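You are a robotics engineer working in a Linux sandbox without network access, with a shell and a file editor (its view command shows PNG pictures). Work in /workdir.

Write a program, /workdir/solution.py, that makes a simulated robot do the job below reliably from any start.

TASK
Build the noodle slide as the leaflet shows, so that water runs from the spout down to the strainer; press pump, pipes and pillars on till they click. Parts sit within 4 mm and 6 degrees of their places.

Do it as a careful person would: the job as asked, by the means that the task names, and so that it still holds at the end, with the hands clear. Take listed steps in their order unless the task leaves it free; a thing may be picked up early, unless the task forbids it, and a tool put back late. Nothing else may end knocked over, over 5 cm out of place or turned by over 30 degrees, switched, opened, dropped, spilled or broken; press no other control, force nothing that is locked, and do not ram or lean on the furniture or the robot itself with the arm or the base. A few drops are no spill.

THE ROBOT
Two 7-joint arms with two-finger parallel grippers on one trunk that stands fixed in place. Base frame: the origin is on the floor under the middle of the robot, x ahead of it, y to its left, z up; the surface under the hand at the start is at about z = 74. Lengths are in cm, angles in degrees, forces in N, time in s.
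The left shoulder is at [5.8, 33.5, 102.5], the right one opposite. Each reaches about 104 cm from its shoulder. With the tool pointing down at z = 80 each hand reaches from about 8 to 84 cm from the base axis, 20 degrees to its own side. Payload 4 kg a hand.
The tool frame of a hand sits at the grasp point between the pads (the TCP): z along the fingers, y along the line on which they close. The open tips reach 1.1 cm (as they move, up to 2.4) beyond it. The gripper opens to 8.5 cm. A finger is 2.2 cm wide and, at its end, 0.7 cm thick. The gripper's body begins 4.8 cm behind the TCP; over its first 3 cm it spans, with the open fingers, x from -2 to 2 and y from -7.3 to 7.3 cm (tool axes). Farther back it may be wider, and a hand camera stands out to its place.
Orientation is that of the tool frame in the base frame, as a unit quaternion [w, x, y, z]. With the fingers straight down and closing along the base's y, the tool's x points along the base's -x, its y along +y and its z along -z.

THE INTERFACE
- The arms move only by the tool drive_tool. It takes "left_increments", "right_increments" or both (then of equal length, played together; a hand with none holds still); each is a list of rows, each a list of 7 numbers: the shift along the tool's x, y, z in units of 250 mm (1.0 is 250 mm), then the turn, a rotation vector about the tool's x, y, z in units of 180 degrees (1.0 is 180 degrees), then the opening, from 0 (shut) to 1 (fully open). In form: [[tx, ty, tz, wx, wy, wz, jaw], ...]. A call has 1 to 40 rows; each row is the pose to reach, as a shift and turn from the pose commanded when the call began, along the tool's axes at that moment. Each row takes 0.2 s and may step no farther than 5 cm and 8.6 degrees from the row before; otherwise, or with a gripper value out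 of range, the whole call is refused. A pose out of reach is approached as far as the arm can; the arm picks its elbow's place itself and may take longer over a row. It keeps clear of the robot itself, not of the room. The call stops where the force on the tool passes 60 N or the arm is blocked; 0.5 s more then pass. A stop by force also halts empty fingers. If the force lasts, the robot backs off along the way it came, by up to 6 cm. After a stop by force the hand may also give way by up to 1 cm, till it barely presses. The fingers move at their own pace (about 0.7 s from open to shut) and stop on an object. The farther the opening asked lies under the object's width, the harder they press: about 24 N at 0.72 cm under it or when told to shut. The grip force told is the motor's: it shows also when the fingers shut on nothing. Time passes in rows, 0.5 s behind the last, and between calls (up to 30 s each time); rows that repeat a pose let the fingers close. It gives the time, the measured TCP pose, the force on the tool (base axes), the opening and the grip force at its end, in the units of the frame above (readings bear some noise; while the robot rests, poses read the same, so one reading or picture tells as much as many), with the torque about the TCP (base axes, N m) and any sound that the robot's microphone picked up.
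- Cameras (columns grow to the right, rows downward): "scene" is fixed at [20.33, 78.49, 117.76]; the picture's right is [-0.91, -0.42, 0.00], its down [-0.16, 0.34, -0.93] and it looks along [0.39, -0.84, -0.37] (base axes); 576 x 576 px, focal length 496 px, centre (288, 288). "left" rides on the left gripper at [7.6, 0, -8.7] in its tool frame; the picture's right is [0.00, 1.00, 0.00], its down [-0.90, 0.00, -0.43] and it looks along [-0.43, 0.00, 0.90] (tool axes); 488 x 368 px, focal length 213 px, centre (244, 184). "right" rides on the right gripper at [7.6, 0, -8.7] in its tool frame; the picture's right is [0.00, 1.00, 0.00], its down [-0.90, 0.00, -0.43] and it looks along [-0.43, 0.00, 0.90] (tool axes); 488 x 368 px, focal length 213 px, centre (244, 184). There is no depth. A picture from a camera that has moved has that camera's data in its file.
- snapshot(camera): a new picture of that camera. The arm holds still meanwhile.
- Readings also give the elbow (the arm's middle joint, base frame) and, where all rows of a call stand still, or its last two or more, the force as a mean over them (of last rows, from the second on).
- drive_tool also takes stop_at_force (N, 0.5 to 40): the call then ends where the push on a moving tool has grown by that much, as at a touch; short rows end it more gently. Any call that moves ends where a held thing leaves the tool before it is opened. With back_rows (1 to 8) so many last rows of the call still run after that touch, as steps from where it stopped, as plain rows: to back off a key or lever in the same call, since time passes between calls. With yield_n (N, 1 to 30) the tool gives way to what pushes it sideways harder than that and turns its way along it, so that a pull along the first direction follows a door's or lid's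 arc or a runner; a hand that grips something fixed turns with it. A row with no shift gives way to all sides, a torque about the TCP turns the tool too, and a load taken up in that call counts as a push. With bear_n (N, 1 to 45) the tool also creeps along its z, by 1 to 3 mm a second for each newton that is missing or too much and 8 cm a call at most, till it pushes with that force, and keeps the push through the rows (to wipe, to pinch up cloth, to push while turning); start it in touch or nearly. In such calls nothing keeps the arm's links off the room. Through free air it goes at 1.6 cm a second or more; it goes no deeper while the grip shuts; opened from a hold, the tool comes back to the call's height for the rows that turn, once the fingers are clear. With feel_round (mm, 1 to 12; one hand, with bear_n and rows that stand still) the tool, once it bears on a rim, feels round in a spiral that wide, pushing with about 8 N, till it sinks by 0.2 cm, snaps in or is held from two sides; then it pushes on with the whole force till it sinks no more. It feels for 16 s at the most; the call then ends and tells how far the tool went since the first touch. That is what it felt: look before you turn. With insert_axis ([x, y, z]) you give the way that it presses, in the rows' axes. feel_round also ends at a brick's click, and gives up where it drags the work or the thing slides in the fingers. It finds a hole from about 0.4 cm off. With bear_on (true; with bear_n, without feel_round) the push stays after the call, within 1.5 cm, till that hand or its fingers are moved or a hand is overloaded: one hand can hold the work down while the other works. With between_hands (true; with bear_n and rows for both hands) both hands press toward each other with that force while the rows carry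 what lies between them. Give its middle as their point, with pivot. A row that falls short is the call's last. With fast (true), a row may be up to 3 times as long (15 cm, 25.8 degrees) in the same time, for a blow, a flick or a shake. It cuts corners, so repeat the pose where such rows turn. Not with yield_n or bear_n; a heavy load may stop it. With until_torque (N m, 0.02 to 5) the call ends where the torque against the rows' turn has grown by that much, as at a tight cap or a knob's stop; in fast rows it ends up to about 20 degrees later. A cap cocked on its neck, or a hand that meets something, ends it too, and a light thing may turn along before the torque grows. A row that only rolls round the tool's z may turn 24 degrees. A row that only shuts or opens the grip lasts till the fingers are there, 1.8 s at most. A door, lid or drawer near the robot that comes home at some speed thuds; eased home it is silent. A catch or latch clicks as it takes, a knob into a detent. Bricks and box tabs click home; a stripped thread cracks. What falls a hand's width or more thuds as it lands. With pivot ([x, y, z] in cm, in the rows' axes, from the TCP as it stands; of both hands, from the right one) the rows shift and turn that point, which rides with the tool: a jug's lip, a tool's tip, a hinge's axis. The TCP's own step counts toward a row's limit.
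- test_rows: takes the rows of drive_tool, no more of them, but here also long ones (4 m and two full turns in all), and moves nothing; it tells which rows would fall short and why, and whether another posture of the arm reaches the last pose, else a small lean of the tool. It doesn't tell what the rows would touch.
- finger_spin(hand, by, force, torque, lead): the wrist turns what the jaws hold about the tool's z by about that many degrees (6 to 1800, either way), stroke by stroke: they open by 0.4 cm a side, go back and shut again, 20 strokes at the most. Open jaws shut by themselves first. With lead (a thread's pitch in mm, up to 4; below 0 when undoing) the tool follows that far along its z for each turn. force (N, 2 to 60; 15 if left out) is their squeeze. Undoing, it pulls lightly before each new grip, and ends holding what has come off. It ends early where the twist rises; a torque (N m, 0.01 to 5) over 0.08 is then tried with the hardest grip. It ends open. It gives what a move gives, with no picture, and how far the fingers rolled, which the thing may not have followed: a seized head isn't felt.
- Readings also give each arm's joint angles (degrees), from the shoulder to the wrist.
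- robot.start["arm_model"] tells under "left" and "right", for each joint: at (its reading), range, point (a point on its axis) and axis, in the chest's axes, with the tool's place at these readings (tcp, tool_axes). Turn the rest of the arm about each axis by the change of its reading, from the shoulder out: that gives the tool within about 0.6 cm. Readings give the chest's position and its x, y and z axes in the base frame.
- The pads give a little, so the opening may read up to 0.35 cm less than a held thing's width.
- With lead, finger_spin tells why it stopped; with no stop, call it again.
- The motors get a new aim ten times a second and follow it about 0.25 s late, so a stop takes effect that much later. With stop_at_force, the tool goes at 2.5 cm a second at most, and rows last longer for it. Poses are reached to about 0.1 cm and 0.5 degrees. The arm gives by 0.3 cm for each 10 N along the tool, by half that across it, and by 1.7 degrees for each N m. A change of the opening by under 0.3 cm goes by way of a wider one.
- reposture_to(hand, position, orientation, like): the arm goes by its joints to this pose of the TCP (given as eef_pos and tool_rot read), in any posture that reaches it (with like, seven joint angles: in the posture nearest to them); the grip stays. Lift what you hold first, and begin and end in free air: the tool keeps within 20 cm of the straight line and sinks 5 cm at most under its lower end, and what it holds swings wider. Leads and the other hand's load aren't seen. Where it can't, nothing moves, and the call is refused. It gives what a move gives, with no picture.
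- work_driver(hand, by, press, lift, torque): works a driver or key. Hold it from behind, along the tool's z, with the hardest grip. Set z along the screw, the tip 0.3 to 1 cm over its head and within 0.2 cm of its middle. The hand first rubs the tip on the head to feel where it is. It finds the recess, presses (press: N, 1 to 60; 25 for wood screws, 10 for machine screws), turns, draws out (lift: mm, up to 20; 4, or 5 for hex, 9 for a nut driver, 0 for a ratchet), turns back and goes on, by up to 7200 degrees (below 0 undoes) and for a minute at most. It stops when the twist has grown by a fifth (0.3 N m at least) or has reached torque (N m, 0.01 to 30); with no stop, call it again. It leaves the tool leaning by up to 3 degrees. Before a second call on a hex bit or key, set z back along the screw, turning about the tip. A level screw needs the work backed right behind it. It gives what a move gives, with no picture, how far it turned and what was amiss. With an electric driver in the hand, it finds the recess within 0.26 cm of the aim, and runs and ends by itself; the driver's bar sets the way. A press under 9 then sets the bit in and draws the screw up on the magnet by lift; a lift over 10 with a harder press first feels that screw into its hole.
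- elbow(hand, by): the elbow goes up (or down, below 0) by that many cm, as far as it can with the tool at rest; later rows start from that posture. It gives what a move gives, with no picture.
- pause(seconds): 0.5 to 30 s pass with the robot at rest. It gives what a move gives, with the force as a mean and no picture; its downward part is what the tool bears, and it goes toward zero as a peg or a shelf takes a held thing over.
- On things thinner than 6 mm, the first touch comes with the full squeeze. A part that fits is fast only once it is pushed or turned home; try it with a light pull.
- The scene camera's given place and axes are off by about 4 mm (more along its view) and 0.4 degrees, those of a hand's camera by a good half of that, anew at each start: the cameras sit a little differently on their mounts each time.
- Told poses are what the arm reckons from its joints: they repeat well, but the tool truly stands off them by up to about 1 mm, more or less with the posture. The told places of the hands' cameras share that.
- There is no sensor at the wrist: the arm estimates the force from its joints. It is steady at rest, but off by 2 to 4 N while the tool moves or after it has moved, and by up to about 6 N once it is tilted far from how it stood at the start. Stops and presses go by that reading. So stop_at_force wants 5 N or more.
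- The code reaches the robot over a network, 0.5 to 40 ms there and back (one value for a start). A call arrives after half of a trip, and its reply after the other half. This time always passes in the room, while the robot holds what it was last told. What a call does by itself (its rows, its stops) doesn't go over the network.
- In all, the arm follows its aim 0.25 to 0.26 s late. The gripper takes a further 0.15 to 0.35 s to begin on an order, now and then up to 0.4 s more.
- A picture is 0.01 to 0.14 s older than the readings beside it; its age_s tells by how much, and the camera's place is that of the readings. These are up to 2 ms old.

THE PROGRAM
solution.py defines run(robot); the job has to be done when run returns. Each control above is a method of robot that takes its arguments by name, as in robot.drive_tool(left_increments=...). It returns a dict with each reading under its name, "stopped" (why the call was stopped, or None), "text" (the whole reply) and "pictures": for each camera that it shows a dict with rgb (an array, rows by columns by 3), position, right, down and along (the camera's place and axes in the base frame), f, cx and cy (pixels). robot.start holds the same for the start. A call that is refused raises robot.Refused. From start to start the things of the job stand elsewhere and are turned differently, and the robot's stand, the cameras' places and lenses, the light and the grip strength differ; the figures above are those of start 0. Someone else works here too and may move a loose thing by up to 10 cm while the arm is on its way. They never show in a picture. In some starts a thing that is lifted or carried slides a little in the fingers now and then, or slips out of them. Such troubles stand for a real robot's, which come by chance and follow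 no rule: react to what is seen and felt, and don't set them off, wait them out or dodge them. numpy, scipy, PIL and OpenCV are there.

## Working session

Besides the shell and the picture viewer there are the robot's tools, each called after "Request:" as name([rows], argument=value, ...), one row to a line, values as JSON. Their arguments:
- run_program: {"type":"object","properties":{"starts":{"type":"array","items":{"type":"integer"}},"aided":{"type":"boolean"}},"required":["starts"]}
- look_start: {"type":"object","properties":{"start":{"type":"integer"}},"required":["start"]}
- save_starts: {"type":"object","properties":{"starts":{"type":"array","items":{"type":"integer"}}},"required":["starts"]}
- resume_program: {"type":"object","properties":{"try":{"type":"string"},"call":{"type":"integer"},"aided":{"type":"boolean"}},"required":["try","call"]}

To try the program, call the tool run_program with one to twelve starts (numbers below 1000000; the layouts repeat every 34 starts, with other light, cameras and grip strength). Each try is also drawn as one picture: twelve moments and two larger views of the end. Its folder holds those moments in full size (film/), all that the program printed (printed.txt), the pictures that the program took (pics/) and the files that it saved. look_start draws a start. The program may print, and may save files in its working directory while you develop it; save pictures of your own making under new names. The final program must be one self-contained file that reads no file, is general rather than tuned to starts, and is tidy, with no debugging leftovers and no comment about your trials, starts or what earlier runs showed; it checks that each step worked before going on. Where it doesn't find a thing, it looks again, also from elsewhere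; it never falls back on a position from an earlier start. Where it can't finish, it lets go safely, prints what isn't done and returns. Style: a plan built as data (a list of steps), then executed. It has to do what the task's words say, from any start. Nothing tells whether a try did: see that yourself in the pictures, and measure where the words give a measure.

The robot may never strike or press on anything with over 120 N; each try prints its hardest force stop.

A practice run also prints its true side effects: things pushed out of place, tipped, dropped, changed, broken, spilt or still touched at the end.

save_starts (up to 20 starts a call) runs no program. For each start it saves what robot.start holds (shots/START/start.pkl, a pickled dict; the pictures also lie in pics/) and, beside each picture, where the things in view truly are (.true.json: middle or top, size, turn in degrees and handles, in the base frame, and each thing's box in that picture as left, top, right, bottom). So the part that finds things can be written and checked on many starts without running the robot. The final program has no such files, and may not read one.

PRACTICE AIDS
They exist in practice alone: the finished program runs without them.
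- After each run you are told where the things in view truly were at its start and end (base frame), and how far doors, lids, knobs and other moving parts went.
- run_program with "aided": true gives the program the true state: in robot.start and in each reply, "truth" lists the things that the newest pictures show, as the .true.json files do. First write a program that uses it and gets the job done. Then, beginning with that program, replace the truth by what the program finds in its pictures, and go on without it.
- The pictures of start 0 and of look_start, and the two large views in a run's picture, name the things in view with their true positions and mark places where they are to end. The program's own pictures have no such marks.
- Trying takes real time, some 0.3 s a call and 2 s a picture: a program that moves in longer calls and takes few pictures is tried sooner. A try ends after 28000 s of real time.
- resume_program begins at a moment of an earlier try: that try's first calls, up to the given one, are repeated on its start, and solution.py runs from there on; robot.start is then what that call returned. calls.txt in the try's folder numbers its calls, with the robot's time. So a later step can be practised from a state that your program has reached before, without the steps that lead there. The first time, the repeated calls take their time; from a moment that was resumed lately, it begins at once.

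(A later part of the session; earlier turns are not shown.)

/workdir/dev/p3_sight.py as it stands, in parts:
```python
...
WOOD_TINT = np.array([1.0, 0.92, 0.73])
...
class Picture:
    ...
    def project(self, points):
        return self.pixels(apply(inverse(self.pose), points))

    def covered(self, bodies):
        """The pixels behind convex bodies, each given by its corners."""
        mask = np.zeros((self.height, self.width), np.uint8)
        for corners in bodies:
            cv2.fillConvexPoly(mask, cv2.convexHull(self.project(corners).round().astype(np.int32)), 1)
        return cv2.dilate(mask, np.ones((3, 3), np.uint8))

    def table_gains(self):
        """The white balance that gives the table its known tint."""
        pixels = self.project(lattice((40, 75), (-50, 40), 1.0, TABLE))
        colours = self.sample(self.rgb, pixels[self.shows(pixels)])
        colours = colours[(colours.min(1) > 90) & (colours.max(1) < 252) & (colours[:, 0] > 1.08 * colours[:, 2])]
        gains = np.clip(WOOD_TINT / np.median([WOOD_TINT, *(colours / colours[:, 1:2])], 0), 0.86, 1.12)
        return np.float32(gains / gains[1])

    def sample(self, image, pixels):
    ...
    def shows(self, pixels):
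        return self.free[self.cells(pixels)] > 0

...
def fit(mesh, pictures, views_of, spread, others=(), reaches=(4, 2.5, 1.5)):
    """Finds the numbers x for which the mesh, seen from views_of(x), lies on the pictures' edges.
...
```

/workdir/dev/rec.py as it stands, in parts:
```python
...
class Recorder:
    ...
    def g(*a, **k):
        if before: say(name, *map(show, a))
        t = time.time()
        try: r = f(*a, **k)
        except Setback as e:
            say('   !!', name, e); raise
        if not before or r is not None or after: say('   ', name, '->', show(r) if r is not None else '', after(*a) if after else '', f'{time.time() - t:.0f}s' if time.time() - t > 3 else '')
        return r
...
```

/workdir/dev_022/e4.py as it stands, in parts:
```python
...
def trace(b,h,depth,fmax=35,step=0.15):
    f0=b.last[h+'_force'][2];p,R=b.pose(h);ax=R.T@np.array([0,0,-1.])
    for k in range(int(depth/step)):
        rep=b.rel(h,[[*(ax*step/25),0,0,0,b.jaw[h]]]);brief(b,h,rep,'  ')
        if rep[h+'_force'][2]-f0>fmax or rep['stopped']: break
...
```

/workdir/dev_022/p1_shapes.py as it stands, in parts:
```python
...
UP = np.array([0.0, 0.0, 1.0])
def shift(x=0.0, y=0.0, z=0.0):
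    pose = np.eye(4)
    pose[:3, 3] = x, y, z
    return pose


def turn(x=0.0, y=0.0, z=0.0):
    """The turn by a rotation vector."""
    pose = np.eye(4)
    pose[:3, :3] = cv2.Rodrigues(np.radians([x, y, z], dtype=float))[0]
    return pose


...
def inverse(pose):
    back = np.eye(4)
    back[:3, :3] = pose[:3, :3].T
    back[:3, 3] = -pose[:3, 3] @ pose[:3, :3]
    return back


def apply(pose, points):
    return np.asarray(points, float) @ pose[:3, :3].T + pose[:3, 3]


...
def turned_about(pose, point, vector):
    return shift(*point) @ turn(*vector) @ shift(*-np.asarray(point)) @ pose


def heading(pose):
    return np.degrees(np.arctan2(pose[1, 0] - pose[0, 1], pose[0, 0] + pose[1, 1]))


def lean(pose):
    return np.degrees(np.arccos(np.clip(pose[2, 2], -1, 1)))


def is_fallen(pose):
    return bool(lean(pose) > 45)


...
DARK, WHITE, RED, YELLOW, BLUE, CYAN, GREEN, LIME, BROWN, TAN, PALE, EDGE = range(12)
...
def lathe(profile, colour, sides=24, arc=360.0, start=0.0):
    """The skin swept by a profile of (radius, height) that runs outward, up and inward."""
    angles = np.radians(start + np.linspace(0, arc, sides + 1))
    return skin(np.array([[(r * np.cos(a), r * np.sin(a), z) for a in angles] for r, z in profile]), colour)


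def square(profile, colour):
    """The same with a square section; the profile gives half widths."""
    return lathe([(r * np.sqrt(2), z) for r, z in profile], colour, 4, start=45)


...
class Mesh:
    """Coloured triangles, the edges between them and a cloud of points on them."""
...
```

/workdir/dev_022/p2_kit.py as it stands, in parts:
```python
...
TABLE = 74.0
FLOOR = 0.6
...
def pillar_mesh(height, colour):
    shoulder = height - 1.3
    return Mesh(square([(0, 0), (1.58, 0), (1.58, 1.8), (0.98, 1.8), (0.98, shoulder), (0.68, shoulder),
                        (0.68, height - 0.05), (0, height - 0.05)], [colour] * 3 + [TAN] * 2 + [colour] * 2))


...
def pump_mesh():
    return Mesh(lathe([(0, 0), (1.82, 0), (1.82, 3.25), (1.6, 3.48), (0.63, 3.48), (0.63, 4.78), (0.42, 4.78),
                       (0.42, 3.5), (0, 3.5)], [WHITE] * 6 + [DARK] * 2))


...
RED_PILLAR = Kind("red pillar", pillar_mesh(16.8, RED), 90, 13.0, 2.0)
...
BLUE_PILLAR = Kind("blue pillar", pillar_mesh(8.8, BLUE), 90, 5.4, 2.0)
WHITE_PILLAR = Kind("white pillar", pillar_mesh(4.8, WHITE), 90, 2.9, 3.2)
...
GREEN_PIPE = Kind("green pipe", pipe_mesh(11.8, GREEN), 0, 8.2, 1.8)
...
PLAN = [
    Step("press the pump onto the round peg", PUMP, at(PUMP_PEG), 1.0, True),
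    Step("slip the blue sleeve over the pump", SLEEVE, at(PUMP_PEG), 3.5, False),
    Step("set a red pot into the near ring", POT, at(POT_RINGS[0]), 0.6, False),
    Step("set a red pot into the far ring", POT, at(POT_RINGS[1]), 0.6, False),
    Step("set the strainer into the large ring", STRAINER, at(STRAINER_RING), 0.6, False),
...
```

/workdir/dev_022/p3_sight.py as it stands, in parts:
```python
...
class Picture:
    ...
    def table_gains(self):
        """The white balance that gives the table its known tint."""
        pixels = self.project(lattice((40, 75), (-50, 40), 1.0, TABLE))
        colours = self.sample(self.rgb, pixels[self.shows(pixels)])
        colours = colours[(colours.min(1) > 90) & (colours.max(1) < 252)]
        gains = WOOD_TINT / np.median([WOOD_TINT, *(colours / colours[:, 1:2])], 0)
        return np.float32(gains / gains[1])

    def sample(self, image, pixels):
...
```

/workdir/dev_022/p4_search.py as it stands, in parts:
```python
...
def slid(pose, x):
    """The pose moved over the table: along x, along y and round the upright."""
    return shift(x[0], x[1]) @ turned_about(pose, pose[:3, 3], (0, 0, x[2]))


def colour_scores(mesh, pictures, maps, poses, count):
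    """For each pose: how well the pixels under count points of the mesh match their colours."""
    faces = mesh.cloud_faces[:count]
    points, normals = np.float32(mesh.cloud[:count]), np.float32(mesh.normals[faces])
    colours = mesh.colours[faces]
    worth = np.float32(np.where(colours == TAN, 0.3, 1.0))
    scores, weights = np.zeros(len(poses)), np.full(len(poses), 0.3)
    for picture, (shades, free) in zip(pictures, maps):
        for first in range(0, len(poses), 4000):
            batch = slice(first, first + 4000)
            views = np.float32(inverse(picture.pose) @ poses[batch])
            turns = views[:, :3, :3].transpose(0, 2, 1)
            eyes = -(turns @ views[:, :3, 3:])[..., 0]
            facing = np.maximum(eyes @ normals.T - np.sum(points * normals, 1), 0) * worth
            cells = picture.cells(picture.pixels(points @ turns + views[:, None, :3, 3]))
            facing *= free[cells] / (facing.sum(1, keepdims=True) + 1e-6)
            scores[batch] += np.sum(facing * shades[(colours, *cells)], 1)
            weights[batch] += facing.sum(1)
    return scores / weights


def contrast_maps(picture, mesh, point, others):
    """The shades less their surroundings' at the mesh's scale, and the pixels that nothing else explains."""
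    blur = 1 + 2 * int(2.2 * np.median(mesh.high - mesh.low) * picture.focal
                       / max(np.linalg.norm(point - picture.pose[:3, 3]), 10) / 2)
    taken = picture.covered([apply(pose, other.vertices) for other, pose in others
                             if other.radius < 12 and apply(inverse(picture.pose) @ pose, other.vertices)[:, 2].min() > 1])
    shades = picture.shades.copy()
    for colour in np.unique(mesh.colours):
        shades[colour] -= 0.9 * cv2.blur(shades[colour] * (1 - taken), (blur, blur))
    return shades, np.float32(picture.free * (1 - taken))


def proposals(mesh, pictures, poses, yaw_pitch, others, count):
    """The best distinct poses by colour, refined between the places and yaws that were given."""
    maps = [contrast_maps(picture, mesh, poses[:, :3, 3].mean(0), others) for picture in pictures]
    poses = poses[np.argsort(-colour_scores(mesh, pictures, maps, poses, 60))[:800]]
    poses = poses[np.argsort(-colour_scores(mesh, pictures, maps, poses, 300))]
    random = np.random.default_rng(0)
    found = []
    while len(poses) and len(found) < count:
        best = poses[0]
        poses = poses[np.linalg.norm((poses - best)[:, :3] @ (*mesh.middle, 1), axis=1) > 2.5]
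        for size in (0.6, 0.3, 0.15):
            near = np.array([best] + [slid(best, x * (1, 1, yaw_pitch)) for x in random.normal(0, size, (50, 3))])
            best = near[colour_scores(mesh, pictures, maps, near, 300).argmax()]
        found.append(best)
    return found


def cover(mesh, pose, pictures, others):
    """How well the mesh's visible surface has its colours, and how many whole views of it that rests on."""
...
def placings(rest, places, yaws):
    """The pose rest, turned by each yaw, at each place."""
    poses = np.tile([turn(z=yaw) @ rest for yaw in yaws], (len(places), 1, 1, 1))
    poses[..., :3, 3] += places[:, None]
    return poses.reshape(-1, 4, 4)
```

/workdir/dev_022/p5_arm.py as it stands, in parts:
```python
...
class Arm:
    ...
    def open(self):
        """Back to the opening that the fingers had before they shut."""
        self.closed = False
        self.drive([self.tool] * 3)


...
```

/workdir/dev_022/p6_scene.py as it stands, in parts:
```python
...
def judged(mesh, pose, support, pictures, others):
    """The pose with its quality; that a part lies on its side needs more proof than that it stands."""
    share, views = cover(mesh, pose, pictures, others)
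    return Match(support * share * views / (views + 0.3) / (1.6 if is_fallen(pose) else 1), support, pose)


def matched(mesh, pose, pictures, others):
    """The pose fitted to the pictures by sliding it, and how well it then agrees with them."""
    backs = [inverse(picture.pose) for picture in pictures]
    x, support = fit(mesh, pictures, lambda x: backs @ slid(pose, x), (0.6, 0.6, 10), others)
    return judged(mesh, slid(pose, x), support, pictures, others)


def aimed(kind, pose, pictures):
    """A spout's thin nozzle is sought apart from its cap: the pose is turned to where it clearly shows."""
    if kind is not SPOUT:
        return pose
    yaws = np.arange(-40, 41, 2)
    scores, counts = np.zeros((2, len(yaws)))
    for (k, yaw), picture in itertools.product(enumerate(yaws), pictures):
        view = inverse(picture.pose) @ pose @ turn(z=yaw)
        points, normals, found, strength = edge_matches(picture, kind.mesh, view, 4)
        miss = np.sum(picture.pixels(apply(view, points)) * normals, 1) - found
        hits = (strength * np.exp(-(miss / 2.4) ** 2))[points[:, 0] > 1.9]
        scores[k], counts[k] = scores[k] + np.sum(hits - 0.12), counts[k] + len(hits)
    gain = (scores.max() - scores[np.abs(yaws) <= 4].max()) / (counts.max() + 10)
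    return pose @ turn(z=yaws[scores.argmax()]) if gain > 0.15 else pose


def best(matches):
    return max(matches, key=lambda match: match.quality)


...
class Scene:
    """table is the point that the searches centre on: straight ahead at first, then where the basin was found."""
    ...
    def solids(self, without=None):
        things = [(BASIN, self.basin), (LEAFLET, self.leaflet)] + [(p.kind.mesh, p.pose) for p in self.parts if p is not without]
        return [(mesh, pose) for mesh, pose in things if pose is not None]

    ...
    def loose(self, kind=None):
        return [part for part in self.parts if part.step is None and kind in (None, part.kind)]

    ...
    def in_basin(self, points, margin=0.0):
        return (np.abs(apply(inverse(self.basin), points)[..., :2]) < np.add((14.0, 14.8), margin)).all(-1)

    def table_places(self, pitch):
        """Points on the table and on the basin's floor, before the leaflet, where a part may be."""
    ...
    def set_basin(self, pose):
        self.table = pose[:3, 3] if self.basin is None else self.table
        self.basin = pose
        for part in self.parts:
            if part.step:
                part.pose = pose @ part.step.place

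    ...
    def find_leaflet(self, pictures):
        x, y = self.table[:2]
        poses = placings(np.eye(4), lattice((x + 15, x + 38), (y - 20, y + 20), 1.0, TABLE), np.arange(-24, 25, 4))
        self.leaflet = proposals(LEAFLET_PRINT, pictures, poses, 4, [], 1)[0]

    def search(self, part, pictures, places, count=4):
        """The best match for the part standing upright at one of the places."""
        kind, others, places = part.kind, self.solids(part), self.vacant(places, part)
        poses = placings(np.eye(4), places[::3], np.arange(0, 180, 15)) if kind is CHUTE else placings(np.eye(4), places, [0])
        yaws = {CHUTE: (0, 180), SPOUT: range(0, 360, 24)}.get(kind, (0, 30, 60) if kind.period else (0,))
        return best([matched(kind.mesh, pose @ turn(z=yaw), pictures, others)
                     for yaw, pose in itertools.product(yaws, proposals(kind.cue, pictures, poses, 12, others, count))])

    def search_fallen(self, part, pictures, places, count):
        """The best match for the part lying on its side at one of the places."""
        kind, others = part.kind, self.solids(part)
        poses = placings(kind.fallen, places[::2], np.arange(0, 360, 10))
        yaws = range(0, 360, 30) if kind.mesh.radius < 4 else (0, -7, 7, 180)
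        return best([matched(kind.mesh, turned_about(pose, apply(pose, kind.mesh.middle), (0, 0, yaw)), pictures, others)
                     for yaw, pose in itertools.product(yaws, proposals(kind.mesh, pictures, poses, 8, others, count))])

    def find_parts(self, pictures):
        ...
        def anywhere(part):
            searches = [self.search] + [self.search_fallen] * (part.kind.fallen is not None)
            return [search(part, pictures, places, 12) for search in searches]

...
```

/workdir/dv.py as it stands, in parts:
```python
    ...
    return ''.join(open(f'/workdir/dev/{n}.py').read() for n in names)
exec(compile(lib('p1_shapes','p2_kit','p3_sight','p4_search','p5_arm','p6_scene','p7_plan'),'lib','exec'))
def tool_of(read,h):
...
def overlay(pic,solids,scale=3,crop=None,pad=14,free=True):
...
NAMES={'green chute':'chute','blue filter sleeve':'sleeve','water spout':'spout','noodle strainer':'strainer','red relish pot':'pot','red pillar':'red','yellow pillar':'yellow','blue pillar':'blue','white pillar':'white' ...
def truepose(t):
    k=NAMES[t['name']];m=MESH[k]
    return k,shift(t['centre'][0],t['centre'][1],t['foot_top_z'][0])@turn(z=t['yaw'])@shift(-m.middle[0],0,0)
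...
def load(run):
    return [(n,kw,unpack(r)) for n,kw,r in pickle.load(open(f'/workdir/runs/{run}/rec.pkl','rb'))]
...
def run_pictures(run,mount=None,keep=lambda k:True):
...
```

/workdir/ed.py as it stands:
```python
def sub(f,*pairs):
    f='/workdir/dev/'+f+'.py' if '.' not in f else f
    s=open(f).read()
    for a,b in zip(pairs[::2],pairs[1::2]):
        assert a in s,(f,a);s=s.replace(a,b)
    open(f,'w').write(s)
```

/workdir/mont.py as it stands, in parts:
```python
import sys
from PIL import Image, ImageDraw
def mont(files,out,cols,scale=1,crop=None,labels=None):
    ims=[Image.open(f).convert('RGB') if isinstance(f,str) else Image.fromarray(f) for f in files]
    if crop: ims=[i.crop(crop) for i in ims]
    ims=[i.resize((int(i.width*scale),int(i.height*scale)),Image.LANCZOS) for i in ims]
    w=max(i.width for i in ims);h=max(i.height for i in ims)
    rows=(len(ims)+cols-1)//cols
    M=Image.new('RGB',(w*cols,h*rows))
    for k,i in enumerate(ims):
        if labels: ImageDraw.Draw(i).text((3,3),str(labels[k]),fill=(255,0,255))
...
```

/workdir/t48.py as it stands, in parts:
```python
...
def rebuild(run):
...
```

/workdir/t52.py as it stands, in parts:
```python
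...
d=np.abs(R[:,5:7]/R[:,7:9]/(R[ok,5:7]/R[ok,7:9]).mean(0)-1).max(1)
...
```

View /workdir/v/a.png

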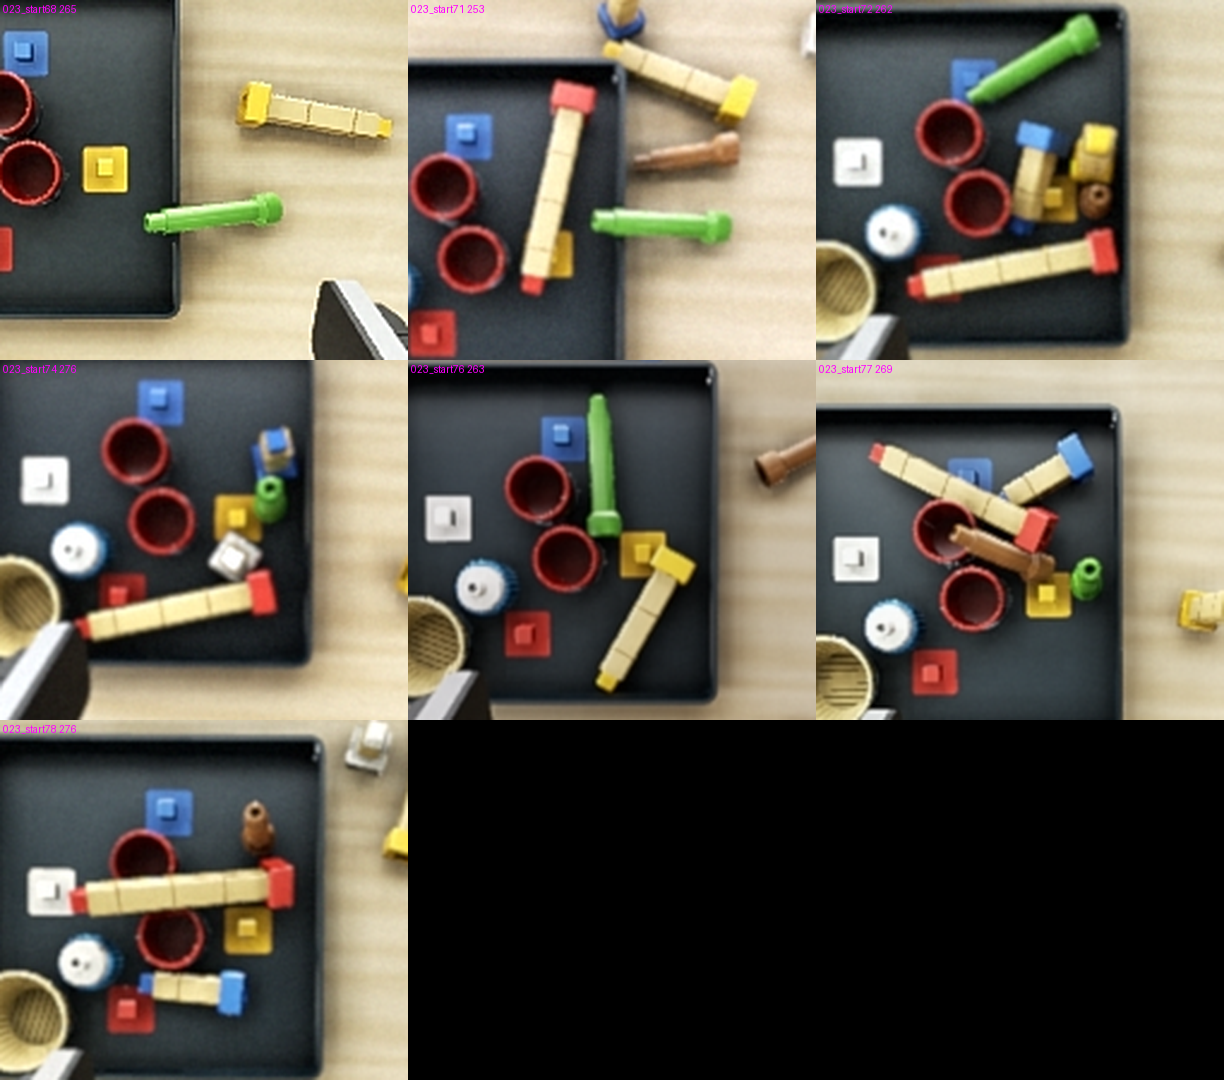

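```bash
cd /workdir && python - <<'EOF'
from ed import *
sub('p3_sight',"""        gains = np.clip(WOOD_TINT / np.median([WOOD_TINT, *(colours / colours[:, 1:2])], 0), 0.86, 1.12)
        return np.float32(gains / gains[1])
""","""        gains = WOOD_TINT / np.median([WOOD_TINT, *(colours / colours[:, 1:2])], 0)
        return np.float32(np.clip(gains / gains[1], 0.85, 1.15))
""")
sub('p4_search',"""def colour_scores(""",'''def tumbled(mesh, pose, x):
    """The pose shifted by x[:3] and turned by x[3:] about the mesh's middle, in the mesh's axes."""
    return shift(*x[:3]) @ pose @ turned_about(np.eye(4), mesh.middle, x[3:])


def colour_scores(''',
'''def proposals(mesh, pictures, poses, yaw_pitch, others, count):
    """The best distinct poses by colour, refined between the places and yaws that were given."""
    maps = [contrast_maps(picture, mesh, poses[:, :3, 3].mean(0), others) for picture in pictures]
''','''def proposals(mesh, pictures, poses, yaw_pitch, others, count, free=False):
    """The best distinct poses by colour, refined between the places and yaws that were given;
    if free, in height and tilt too."""
    def varied(pose, x):
        return tumbled(mesh, pose, x * (1, 1, 1.3, 16, 16, 0)) if free else slid(pose, x[:3] * (1, 1, yaw_pitch))

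    maps = [contrast_maps(picture, mesh, poses[:, :3, 3].mean(0), others) for picture in pictures]
''','''        for size in (0.6, 0.3, 0.15):
            near = np.array([best] + [slid(best, x * (1, 1, yaw_pitch)) for x in random.normal(0, size, (50, 3))])
''','''        for size in (1.0, 0.8, 0.6, 0.4, 0.3, 0.2) * free + (0.6, 0.3, 0.15):
            near = np.array([best] + [varied(best, x) for x in random.normal(0, size, (50, 6))])
''')
EOF
python t52.py | head -2
cat > t53.py <<'EOF'
# scattered runs: scenes with the truth for what stands; finder for what has fallen
from dv import *
import re
def scattered(run,second=False):
    tr=open(f'runs/{run}/trace.txt').read();c=int(re.search(r'\[(\d+)\] SCATTERED',tr)[1])
    P,mount=run_pictures(run,keep=lambda k:k>c);T={(t['name'],k):t for p in P for t in p.truth for k in [tuple(np.round(t['centre'])) if t['name'] in('green chute','red relish pot') else 0] if t['name'] in NAMES}
    m=re.findall(r'track_basin -> \w+ <\[([^\]]*)\] yaw([-\d.]+)',tr)[-1]
    sc=Scene();sc.set_basin(shift(*np.array(m[0].split(),float))@turn(z=float(m[1])))
    for st in PLAN[:5]: sc.loose(st.kind)[0].step=st
    sc.set_basin(sc.basin);sc.find_leaflet(P[:8]);truth={}
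    for t in T.values():
        k,pose=truepose(t);c=[p for p in sc.loose(KIND[k]) if p not in truth]
        if c: c[0].pose=pose if t['tilt']<2 and t['foot_top_z'][0]<74.1 else None;truth[c[0]]=t
    return sc,(P[8:] if second else P[:8]),truth
def err(p,pose,t):
    if pose is None: return 'None'
    return f"d{np.linalg.norm(apply(pose,p.kind.mesh.middle)-t['centre']):.1f} t{lean(pose)-t['tilt']:.0f}"
def freed(mesh,pose,pictures,others):
    backs=[inverse(q.pose) for q in pictures]
    x,s=fit(mesh,pictures,lambda x:backs@tumbled(mesh,pose,x),(.5,.5,.5,5,5,12),others)
    return judged(mesh,tumbled(mesh,pose,x),s,pictures,others)
if __name__=='__main__':
  for run in sys.argv[1:]:
    sc,P,truth=scattered(run);places=sc.table_places(1.0)
    for p,t in truth.items():
        if t['tilt']<2: continue
        o=sc.solids(p);t0=time.time();m=sc.search_fallen(p,P,places,12);t1=time.time()
        pr=proposals(p.kind.mesh,P,placings(p.kind.fallen,places[::2],np.arange(0,360,10)),8,o,6,True);t2=time.time()
        f=sorted([(freed(p.kind.mesh,q@turn(z=r),P,o),k) for k,q in enumerate(pr) for r in ((0,30,60) if p.kind.period else (0,))],key=lambda m:-m[0].quality)
        wrong=[g.quality for g,k in f if np.linalg.norm(apply(g.pose,p.kind.mesh.middle)-t['centre'])>2]
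        print(run[-2:],p.kind.name,t['tilt'],f'flat {m.quality:.2f}',err(p,m.pose,t),f'| free {f[0][0].quality:.2f} #{f[0][1]}',err(p,f[0][0].pose,t),f'wrong {max(wrong,default=0):.2f}',f'{t1-t0:.0f}s {t2-t1:.0f}s {time.time()-t2:.0f}s',flush=True)
EOF
(python t53.py 023_start{68,71,72,74} > o1.txt 2>&1 & python t53.py 023_start{76,77,78} > o2.txt 2>&1; wait; cat o1.txt o2.txt)
```

```text
240
unclipped 215 table [1.026 0.956] [0.031 0.032] grey [0.971 1.091] [0.052 0.077] diff [1.058 0.88 ] [0.037 0.051]
68 red pillar 92 flat 0.11 d1.9 t0 | free 0.10 #0 d2.1 t-4 wrong 0.10 8s 5s 1s
68 yellow pillar 94 flat 0.23 d0.0 t-0 | free 0.23 #2 d0.0 t-0 wrong 0.04 7s 5s 1s
68 white pillar 106 flat 0.05 d41.8 t1 | free 0.09 #0 d41.4 t39 wrong 0.09 10s 5s 1s
68 green pipe 68 flat 0.15 d2.3 t25 | free 0.34 #1 d0.1 t2 wrong 0.13 8s 5s 0s
71 red pillar 87 flat 0.15 d0.9 t6 | free 0.22 #0 d0.0 t0 wrong 0.05 9s 6s 2s
71 yellow pillar 94 flat 0.19 d0.2 t-0 | free 0.20 #0 d0.2 t-1 wrong 0.02 8s 6s 1s
71 green pipe 69 flat 0.13 d2.3 t24 | free 0.31 #1 d0.1 t0 wrong 0.11 8s 6s 0s
71 brown pipe 95 flat 0.18 d0.0 t-0 | free 0.17 #1 d0.5 t5 wrong 0.00 9s 6s 1s
72 red pillar 88 flat 0.15 d0.7 t4 | free 0.19 #0 d0.1 t-1 wrong 0.03 8s 5s 1s
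72 blue pillar 98 flat 0.13 d0.4 t-2 | free 0.20 #3 d0.1 t-1 wrong 0.02 8s 6s 1s
72 green pipe 93 flat 0.29 d0.1 t-0 | free 0.28 #0 d0.1 t1 wrong 0.13 9s 5s 0s
74 red pillar 92 flat 0.22 d0.1 t0 | free 0.22 #1 d0.2 t-0 wrong 0.05 5s 3s 1s
74 yellow pillar 94 flat 0.23 d0.1 t-0 | free 0.23 #0 d0.1 t-0 wrong 0.02 5s 3s 1s
76 yellow pillar 94 flat 0.25 d0.1 t-0 | free 0.25 #0 d0.1 t-1 wrong 0.07 8s 5s 1s
76 blue pillar 96 flat 0.18 d0.1 t0 | free 0.18 #5 d0.1 t-1 wrong 0.04 7s 5s 2s
76 green pipe 93 flat 0.29 d0.2 t-0 | free 0.27 #0 d0.5 t-0 wrong 0.13 8s 5s 1s
76 brown pipe 95 flat 0.18 d0.0 t-0 | free 0.19 #0 d0.2 t1 wrong 0.00 8s 6s 1s
77 red pillar 98 flat 0.11 d0.8 t-6 | free 0.21 #0 d0.1 t-0 wrong 0.05 9s 6s 1s
77 blue pillar 96 flat 0.13 d0.1 t0 | free 0.05 #2 d6.1 t-26 wrong 0.05 9s 6s 1s
77 brown pipe 57 flat 0.06 d2.3 t38 | free 0.20 #4 d0.1 t-1 wrong 0.05 9s 6s 0s
78 red pillar 73 flat 0.06 d3.3 t20 | free 0.10 #0 d2.6 t20 wrong 0.10 8s 6s 1s
78 yellow pillar 94 flat 0.22 d0.1 t-0 | free 0.23 #0 d0.1 t-1 wrong 0.06 8s 5s 1s
78 blue pillar 96 flat 0.21 d0.1 t0 | free 0.21 #1 d0.1 t-1 wrong 0.03 8s 6s 1s
78 green pipe 93 flat 0.34 d0.1 t-0 | free 0.34 #3 d0.1 t1 wrong 0.00 8s 5s 0s
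```

```bash
cd /workdir && cat > t54.py <<'EOF'
from t53 import *
ims=[];lab=[]
for run,kind in (('023_start68',RED_PILLAR),('023_start68',WHITE_PILLAR),('023_start78',RED_PILLAR)):
    sc,P,truth=scattered(run);p=sc.loose(kind)[0];t=truth[p];c=np.array(t['centre']);n=0
    for q in P:
        u=q.project(c)
        if q.shows(u) and n<4:
            r=int(q.focal*(kind.mesh.radius+3)/np.linalg.norm(c-q.pose[:3,3]));u=u.astype(int)
            im=np.ascontiguousarray(q.rgb[max(u[1]-r,0):u[1]+r,max(u[0]-r,0):u[0]+r].astype(np.uint8));ims.append(cv2.resize(im,(260,260),interpolation=cv2.INTER_CUBIC));lab.append(f'{run[-2:]} {q.call}');n+=1
    if kind is WHITE_PILLAR:
        o=sc.solids(p);ms=[matched(kind.mesh,q,P,o) for q in placings(kind.fallen,np.array([[c[0],c[1],74]]),range(0,360,20))];m=best(ms);print(m.quality,m.edges,cover(kind.mesh,m.pose,P,o),err(p,m.pose,t))
        pr=proposals(kind.mesh,P,placings(kind.fallen,sc.table_places(1.0)[::2],np.arange(0,360,10)),8,o,12);print([apply(q,kind.mesh.middle).round()[:2].tolist() for q in pr])
mont(ims,'v/a.png',4,1.0,labels=lab)
EOF
python t54.py
```

```text
0.13199134784298286 0.4153939406989293 (np.float64(0.5338196896902774), np.float64(5.999999916521393)) d0.2 t1
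[[59.0, 6.0], [56.0, 4.0], [81.0, -27.0], [31.0, 26.0], [31.0, 41.0], [87.0, 16.0], [88.0, -27.0], [80.0, -31.0], [56.0, 6.0], [32.0, 14.0], [64.0, 40.0], [31.0, -5.0]]
```

View /workdir/v/a.png

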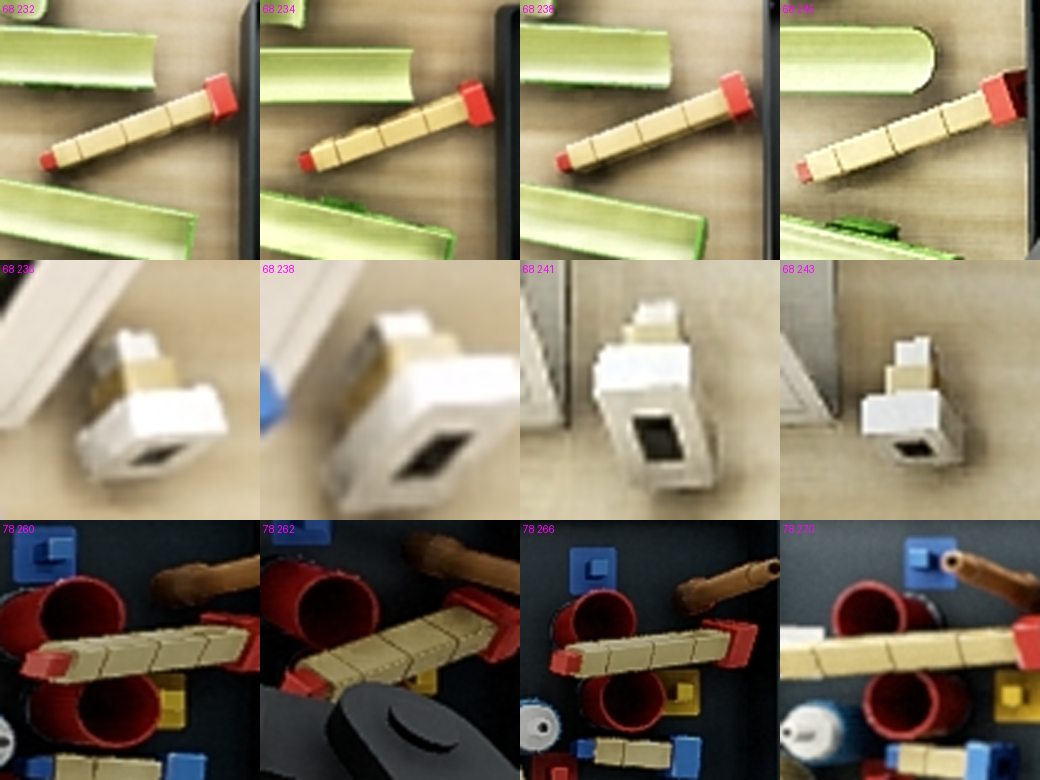

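```bash
cd /workdir && python - <<'EOF'
from ed import *
sub('p2_kit',"""    return Mesh(square([(0, 0), (1.58, 0), (1.58, 1.8), (0.98, 1.8), (0.98, shoulder), (0.68, shoulder),
                        (0.68, height - 0.05), (0, height - 0.05)], [colour] * 3 + [TAN] * 2 + [colour] * 2))
""","""    return Mesh(square([(0, 0), (0.7, 0), (1.58, 0), (1.58, 1.8), (0.98, 1.8), (0.98, shoulder), (0.68, shoulder),
                        (0.68, height - 0.05), (0, height - 0.05)], [DARK] + [colour] * 3 + [TAN] * 2 + [colour] * 2))
""","""    return Mesh(lathe([(0, 0), (1.82, 0), (1.82, 3.25), (1.6, 3.48), (0.63, 3.48), (0.63, 4.78), (0.42, 4.78),
                       (0.42, 3.5), (0, 3.5)], [WHITE] * 6 + [DARK] * 2))
""","""    return Mesh(lathe([(0, 0), (0.65, 0), (1.82, 0), (1.82, 3.25), (1.6, 3.48), (0.63, 3.48), (0.63, 4.78), (0.42, 4.78),
                       (0.42, 3.5), (0, 3.5)], [DARK] + [WHITE] * 6 + [DARK] * 2))
""")
sub('p4_search',"""    taken = picture.covered([apply(pose, other.vertices) for other, pose in others
                             if other.radius < 12 and apply(inverse(picture.pose) @ pose, other.vertices)[:, 2].min() > 1])
""","""    bodies = [apply(pose, body) for other, pose in others
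              for body in ([other.vertices] if other.radius < 12 else other.corners[other.colours != DARK])]
    back = inverse(picture.pose)
    taken = picture.covered([body for body in bodies if apply(back, body)[:, 2].min() > 1])
""")
sub('p6_scene','''def aimed(kind''','''def matched_freely(mesh, pose, pictures, others):
    """The same with the height and the tilt free too."""
    backs = [inverse(picture.pose) for picture in pictures]
    x, support = fit(mesh, pictures, lambda x: backs @ tumbled(mesh, pose, x), (0.5, 0.5, 0.5, 6, 6, 12), others)
    return judged(mesh, tumbled(mesh, pose, x), support, pictures, others)


def polished(mesh, found, pictures, others):
    """The match after random jumps, for as long as they better it."""
    random, reach = np.random.default_rng(0), np.array([0.8, 0.8, 0.8, 70 / mesh.radius, 70 / mesh.radius, 25])
    while True:
        jumped = best([matched_freely(mesh, tumbled(mesh, found.pose, reach * x), pictures, others)
                       for x in random.normal(size=(20, 6))])
        if jumped.quality <= 1.1 * found.quality + 0.003:
            return best([found, jumped])
        found = jumped


def aimed(kind''',
'''    def search_fallen(self, part, pictures, places, count):
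        """The best match for the part lying on its side at one of the places."""
        kind, others = part.kind, self.solids(part)
        poses = placings(kind.fallen, places[::2], np.arange(0, 360, 10))
        yaws = range(0, 360, 30) if kind.mesh.radius < 4 else (0, -7, 7, 180)
        return best([matched(kind.mesh, turned_about(pose, apply(pose, kind.mesh.middle), (0, 0, yaw)), pictures, others)
                     for yaw, pose in itertools.product(yaws, proposals(kind.mesh, pictures, poses, 8, others, count))])
''','''    def settled(self, kind, pose):
        """The nearest pose in which a part stands or lies flat on the ground."""
        x, y, _ = apply(pose, kind.mesh.middle)
        ground = shift(x, y, TABLE + FLOOR * self.in_basin((x, y, TABLE)))
        if is_fallen(pose):
            return ground @ turn(z=np.degrees(np.arctan2(pose[1, 2], pose[0, 2]))) @ kind.fallen
        return ground @ turn(z=heading(pose))

    def search_dropped(self, part, pictures, places, count):
        """The best match for the part near one of the places, also where it lies or leans on something."""
        kind, mesh, others = part.kind, part.kind.mesh, self.solids(part)
        lying, standing = placings(kind.fallen, places[::2], np.arange(0, 360, 10)), placings(np.eye(4), places, [0])
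        starts = [turned_about(pose, apply(pose, mesh.middle), (0, 0, yaw))
                  for pose in proposals(mesh, pictures, lying, 8, others, count)
                  for yaw in range(0, 360, 45 if mesh.radius < 4 else 180)]
        starts += [pose for poses in (lying, standing) for pose in proposals(mesh, pictures, poses, 0, others, count // 2, True)]
        matches = sorted((matched_freely(mesh, pose, pictures, others) for pose in starts), key=lambda match: -match.quality)
        free = best([polished(mesh, match, pictures, others) for match in matches[:3]])
        flat = [matched(mesh, self.settled(kind, match.pose), pictures, others) for match in (free, *matches[:3])]
        return best(flat + [free._replace(quality=free.quality / 1.12)])
''','self.search_fallen','self.search_dropped')
s=open('t53.py').read();a=s.index("        o=sc.solids(p);t0")
s=s[:a]+'''        t0=time.time();m=sc.search_dropped(p,P,places,12);u=sc.search(p,P,places,12)
        print(run[-2:],p.kind.name,t['tilt'],f'{m.quality:.2f}',err(p,m.pose,t),f'upright {u.quality:.2f}',f'{time.time()-t0:.0f}s',flush=True)
'''
s=s.replace("if t['tilt']<2: continue","if p.pose is not None: continue")
open('t53.py','w').write(s)
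EOF
(python t53.py 023_start{68,71,72,74} > o1.txt 2>&1 & python t53.py 023_start{76,77,78} > o2.txt 2>&1; wait; cat o1.txt o2.txt)
```

```text
68 red pillar 92 0.13 d1.1 t0 upright 0.03 20s
68 yellow pillar 94 0.22 d0.0 t-0 upright 0.10 18s
68 white pillar 106 0.15 d0.2 t1 upright 0.05 19s
68 green pipe 68 0.33 d0.1 t-0 upright 0.12 21s
71 red pillar 87 0.19 d0.1 t0 upright 0.02 21s
71 yellow pillar 94 0.19 d0.2 t-0 upright 0.04 20s
71 green pipe 69 0.28 d0.1 t0 upright 0.07 19s
71 brown pipe 95 0.18 d0.0 t-0 upright 0.08 18s
72 red pillar 88 0.17 d0.1 t-1 upright 0.08 19s
72 yellow pillar 0 0.36 d0.0 t0 upright 0.36 19s
72 blue pillar 98 0.18 d0.1 t-1 upright 0.04 22s
72 green pipe 93 0.29 d0.1 t-0 upright 0.08 20s
72 brown pipe 0 0.25 d0.1 t0 upright 0.24 20s
74 red pillar 92 0.22 d0.1 t0 upright 0.05 12s
74 yellow pillar 94 0.23 d0.1 t-0 upright 0.07 10s
74 blue pillar 0 0.28 d0.1 t0 upright 0.28 14s
74 white pillar 0 0.18 d0.1 t0 upright 0.20 12s
74 green pipe 0 0.39 d0.1 t0 upright 0.38 11s
76 yellow pillar 94 0.24 d0.1 t-0 upright 0.07 19s
76 blue pillar 96 0.18 d0.1 t0 upright 0.03 21s
76 green pipe 93 0.31 d0.1 t-0 upright 0.07 23s
76 brown pipe 95 0.18 d0.0 t-0 upright 0.10 17s
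77 red pillar 98 0.18 d0.1 t-0 upright 0.02 23s
77 blue pillar 96 0.13 d0.1 t0 upright 0.03 20s
77 green pipe 0 0.40 d0.1 t0 upright 0.39 21s
77 brown pipe 57 0.18 d0.1 t-0 upright 0.08 23s
78 red pillar 73 0.18 d0.2 t0 upright 0.09 21s
78 yellow pillar 94 0.22 d0.1 t-0 upright 0.07 19s
78 blue pillar 96 0.20 d0.1 t0 upright 0.05 20s
78 green pipe 93 0.34 d0.1 t-0 upright 0.12 17s
78 brown pipe 0 0.35 d0.0 t0 upright 0.36 16s
```

```bash
cd /workdir && cat > t54.py <<'EOF'
from t53 import *
sc,P,truth=scattered('023_start68');p=sc.loose(RED_PILLAR)[0];t=truth[p];o=sc.solids(p);c=np.array(t['centre']);mesh=p.kind.mesh
m=sc.search_dropped(p,P,sc.table_places(1.0),12);print(m.quality,m.edges,inverse(m.pose)[:3,:3]@(c-apply(m.pose,mesh.middle)))
q=shift(*(c-apply(m.pose,mesh.middle))*(1,1,0))@m.pose;g=matched(mesh,q,P,o);print(g.quality,g.edges,err(p,g.pose,t))
mont([overlay(P[k],[(mesh,x.pose)],4,True) for x in (m,g) for k in (0,3)],'v/a.png',2,1.0)
EOF
python t54.py
```

```text
0.12667939849102527 0.2680338626769389 [-0.01275846 -1.1269128   0.10190499]
0.1728058328059979 0.3854318670124965 d0.1 t0
```

View /workdir/v/a.png

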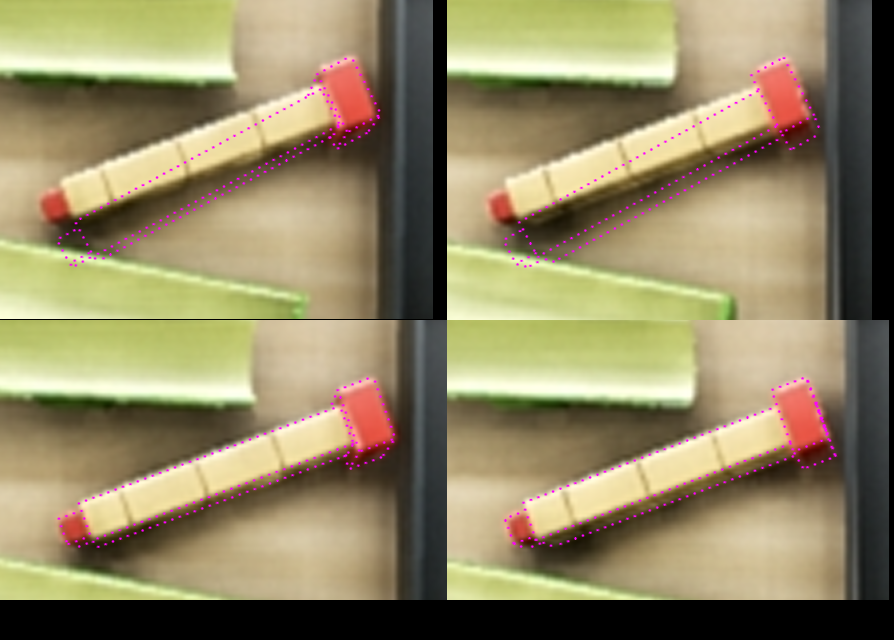

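```bash
cd /workdir && python - <<'EOF'
from ed import *
sub('p6_scene','''    """The match after random jumps, for as long as they better it."""
    random, reach = np.random.default_rng(0), np.array([0.8, 0.8, 0.8, 70 / mesh.radius, 70 / mesh.radius, 25])
    while True:
        jumped = best([matched_freely(mesh, tumbled(mesh, found.pose, reach * x), pictures, others)
                       for x in random.normal(size=(20, 6))])
''','''    """The match after swings about either end and random jumps, for as long as they better it."""
    random, angle = np.random.default_rng(0), 60 / mesh.radius
    swings = [turned_about(np.eye(4), end * UP, times * angle * axis)
              for end in (0, mesh.high[2]) for axis in np.eye(3)[:2] for times in (-2, -1, 1, 2)]
    while True:
        jumps = [tumbled(mesh, found.pose, x) for x in random.normal(0, (0.8, 0.8, 0.8, angle, angle, 25), (16, 6))]
        jumped = best([matched_freely(mesh, pose, pictures, others) for pose in jumps + list(found.pose @ swings)])
''')
EOF
python t54.py; cat > t55.py <<'EOF'
# the green pipe that fell onto its seat, and the wedged blue pillar
from t48 import *
for run,kind in (('022_start53',GREEN_PIPE),('022_start47',BLUE_PILLAR)):
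    tr=open(f'runs/{run}/trace.txt').read();L=pickle.load(open(f'runs/{run}/rec.pkl','rb'));snaps=[k for k,l in enumerate(L) if l[0]=='snapshot']
    c0=int(re.findall(r'\[(\d+)\] TEST DROP',tr)[-1]);cs=[c for c in map(int,re.findall(r'\[(\d+)\]\s+find_parts',tr)) if c>c0][:3]
    sc=rebuild(run);p=sc.loose(kind)[0]
    for c in cs:
        ks=[k for k in snaps if k<=c][-8:];P,_=run_pictures(run,keep=lambda k:k in ks);t=[t for q in P for t in q.truth if NAMES.get(t['name']) and KIND[NAMES[t['name']]] is kind][-1]
        m=sc.search_dropped(p,P,sc.table_places(1.0),12);u=sc.search(p,P,sc.table_places(1.0),12)
        print(run,c,round(m.quality,2),apply(m.pose,kind.mesh.middle).round(1),round(lean(m.pose)),'true',t['centre'],t['tilt'],'upright',round(u.quality,2),u.pose[:3,3].round(1),flush=True)
EOF
python t55.py
```

```text
0.18540229936273858 0.41562774573179156 [-0.01433493  0.06194771  0.13801209]
0.1851305086148105 0.41505216814712653 d0.2 t0
022_start53 202 0.34 [47.   1.3 84.3] 1 true [47.0, 1.5, 84.0] 0 upright 0.15 [47.1  0.5 74.6]
022_start53 228 0.28 [47.   1.7 85. ] 2 true [47.0, 1.5, 83.9] 0 upright 0.16 [47.1  1.  74.6]
022_start53 256 0.34 [47.   1.4 84.1] 1 true [47.0, 1.5, 83.9] 0 upright 0.17 [47.1  0.9 74.6]
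022_start47 296 0.19 [58.3  7.1 76.2] 98 true [58.2, 7.2, 76.2] 98 upright 0.05 [58.8  4.5 74.6]
022_start47 314 0.17 [58.3  7.1 76.2] 98 true [58.2, 7.2, 76.2] 98 upright 0.04 [70.5 -8.7 74. ]
022_start47 333 0.19 [58.3  7.  76.2] 98 true [58.2, 7.2, 76.2] 98 upright 0.04 [70.5 -8.9 74. ]
```

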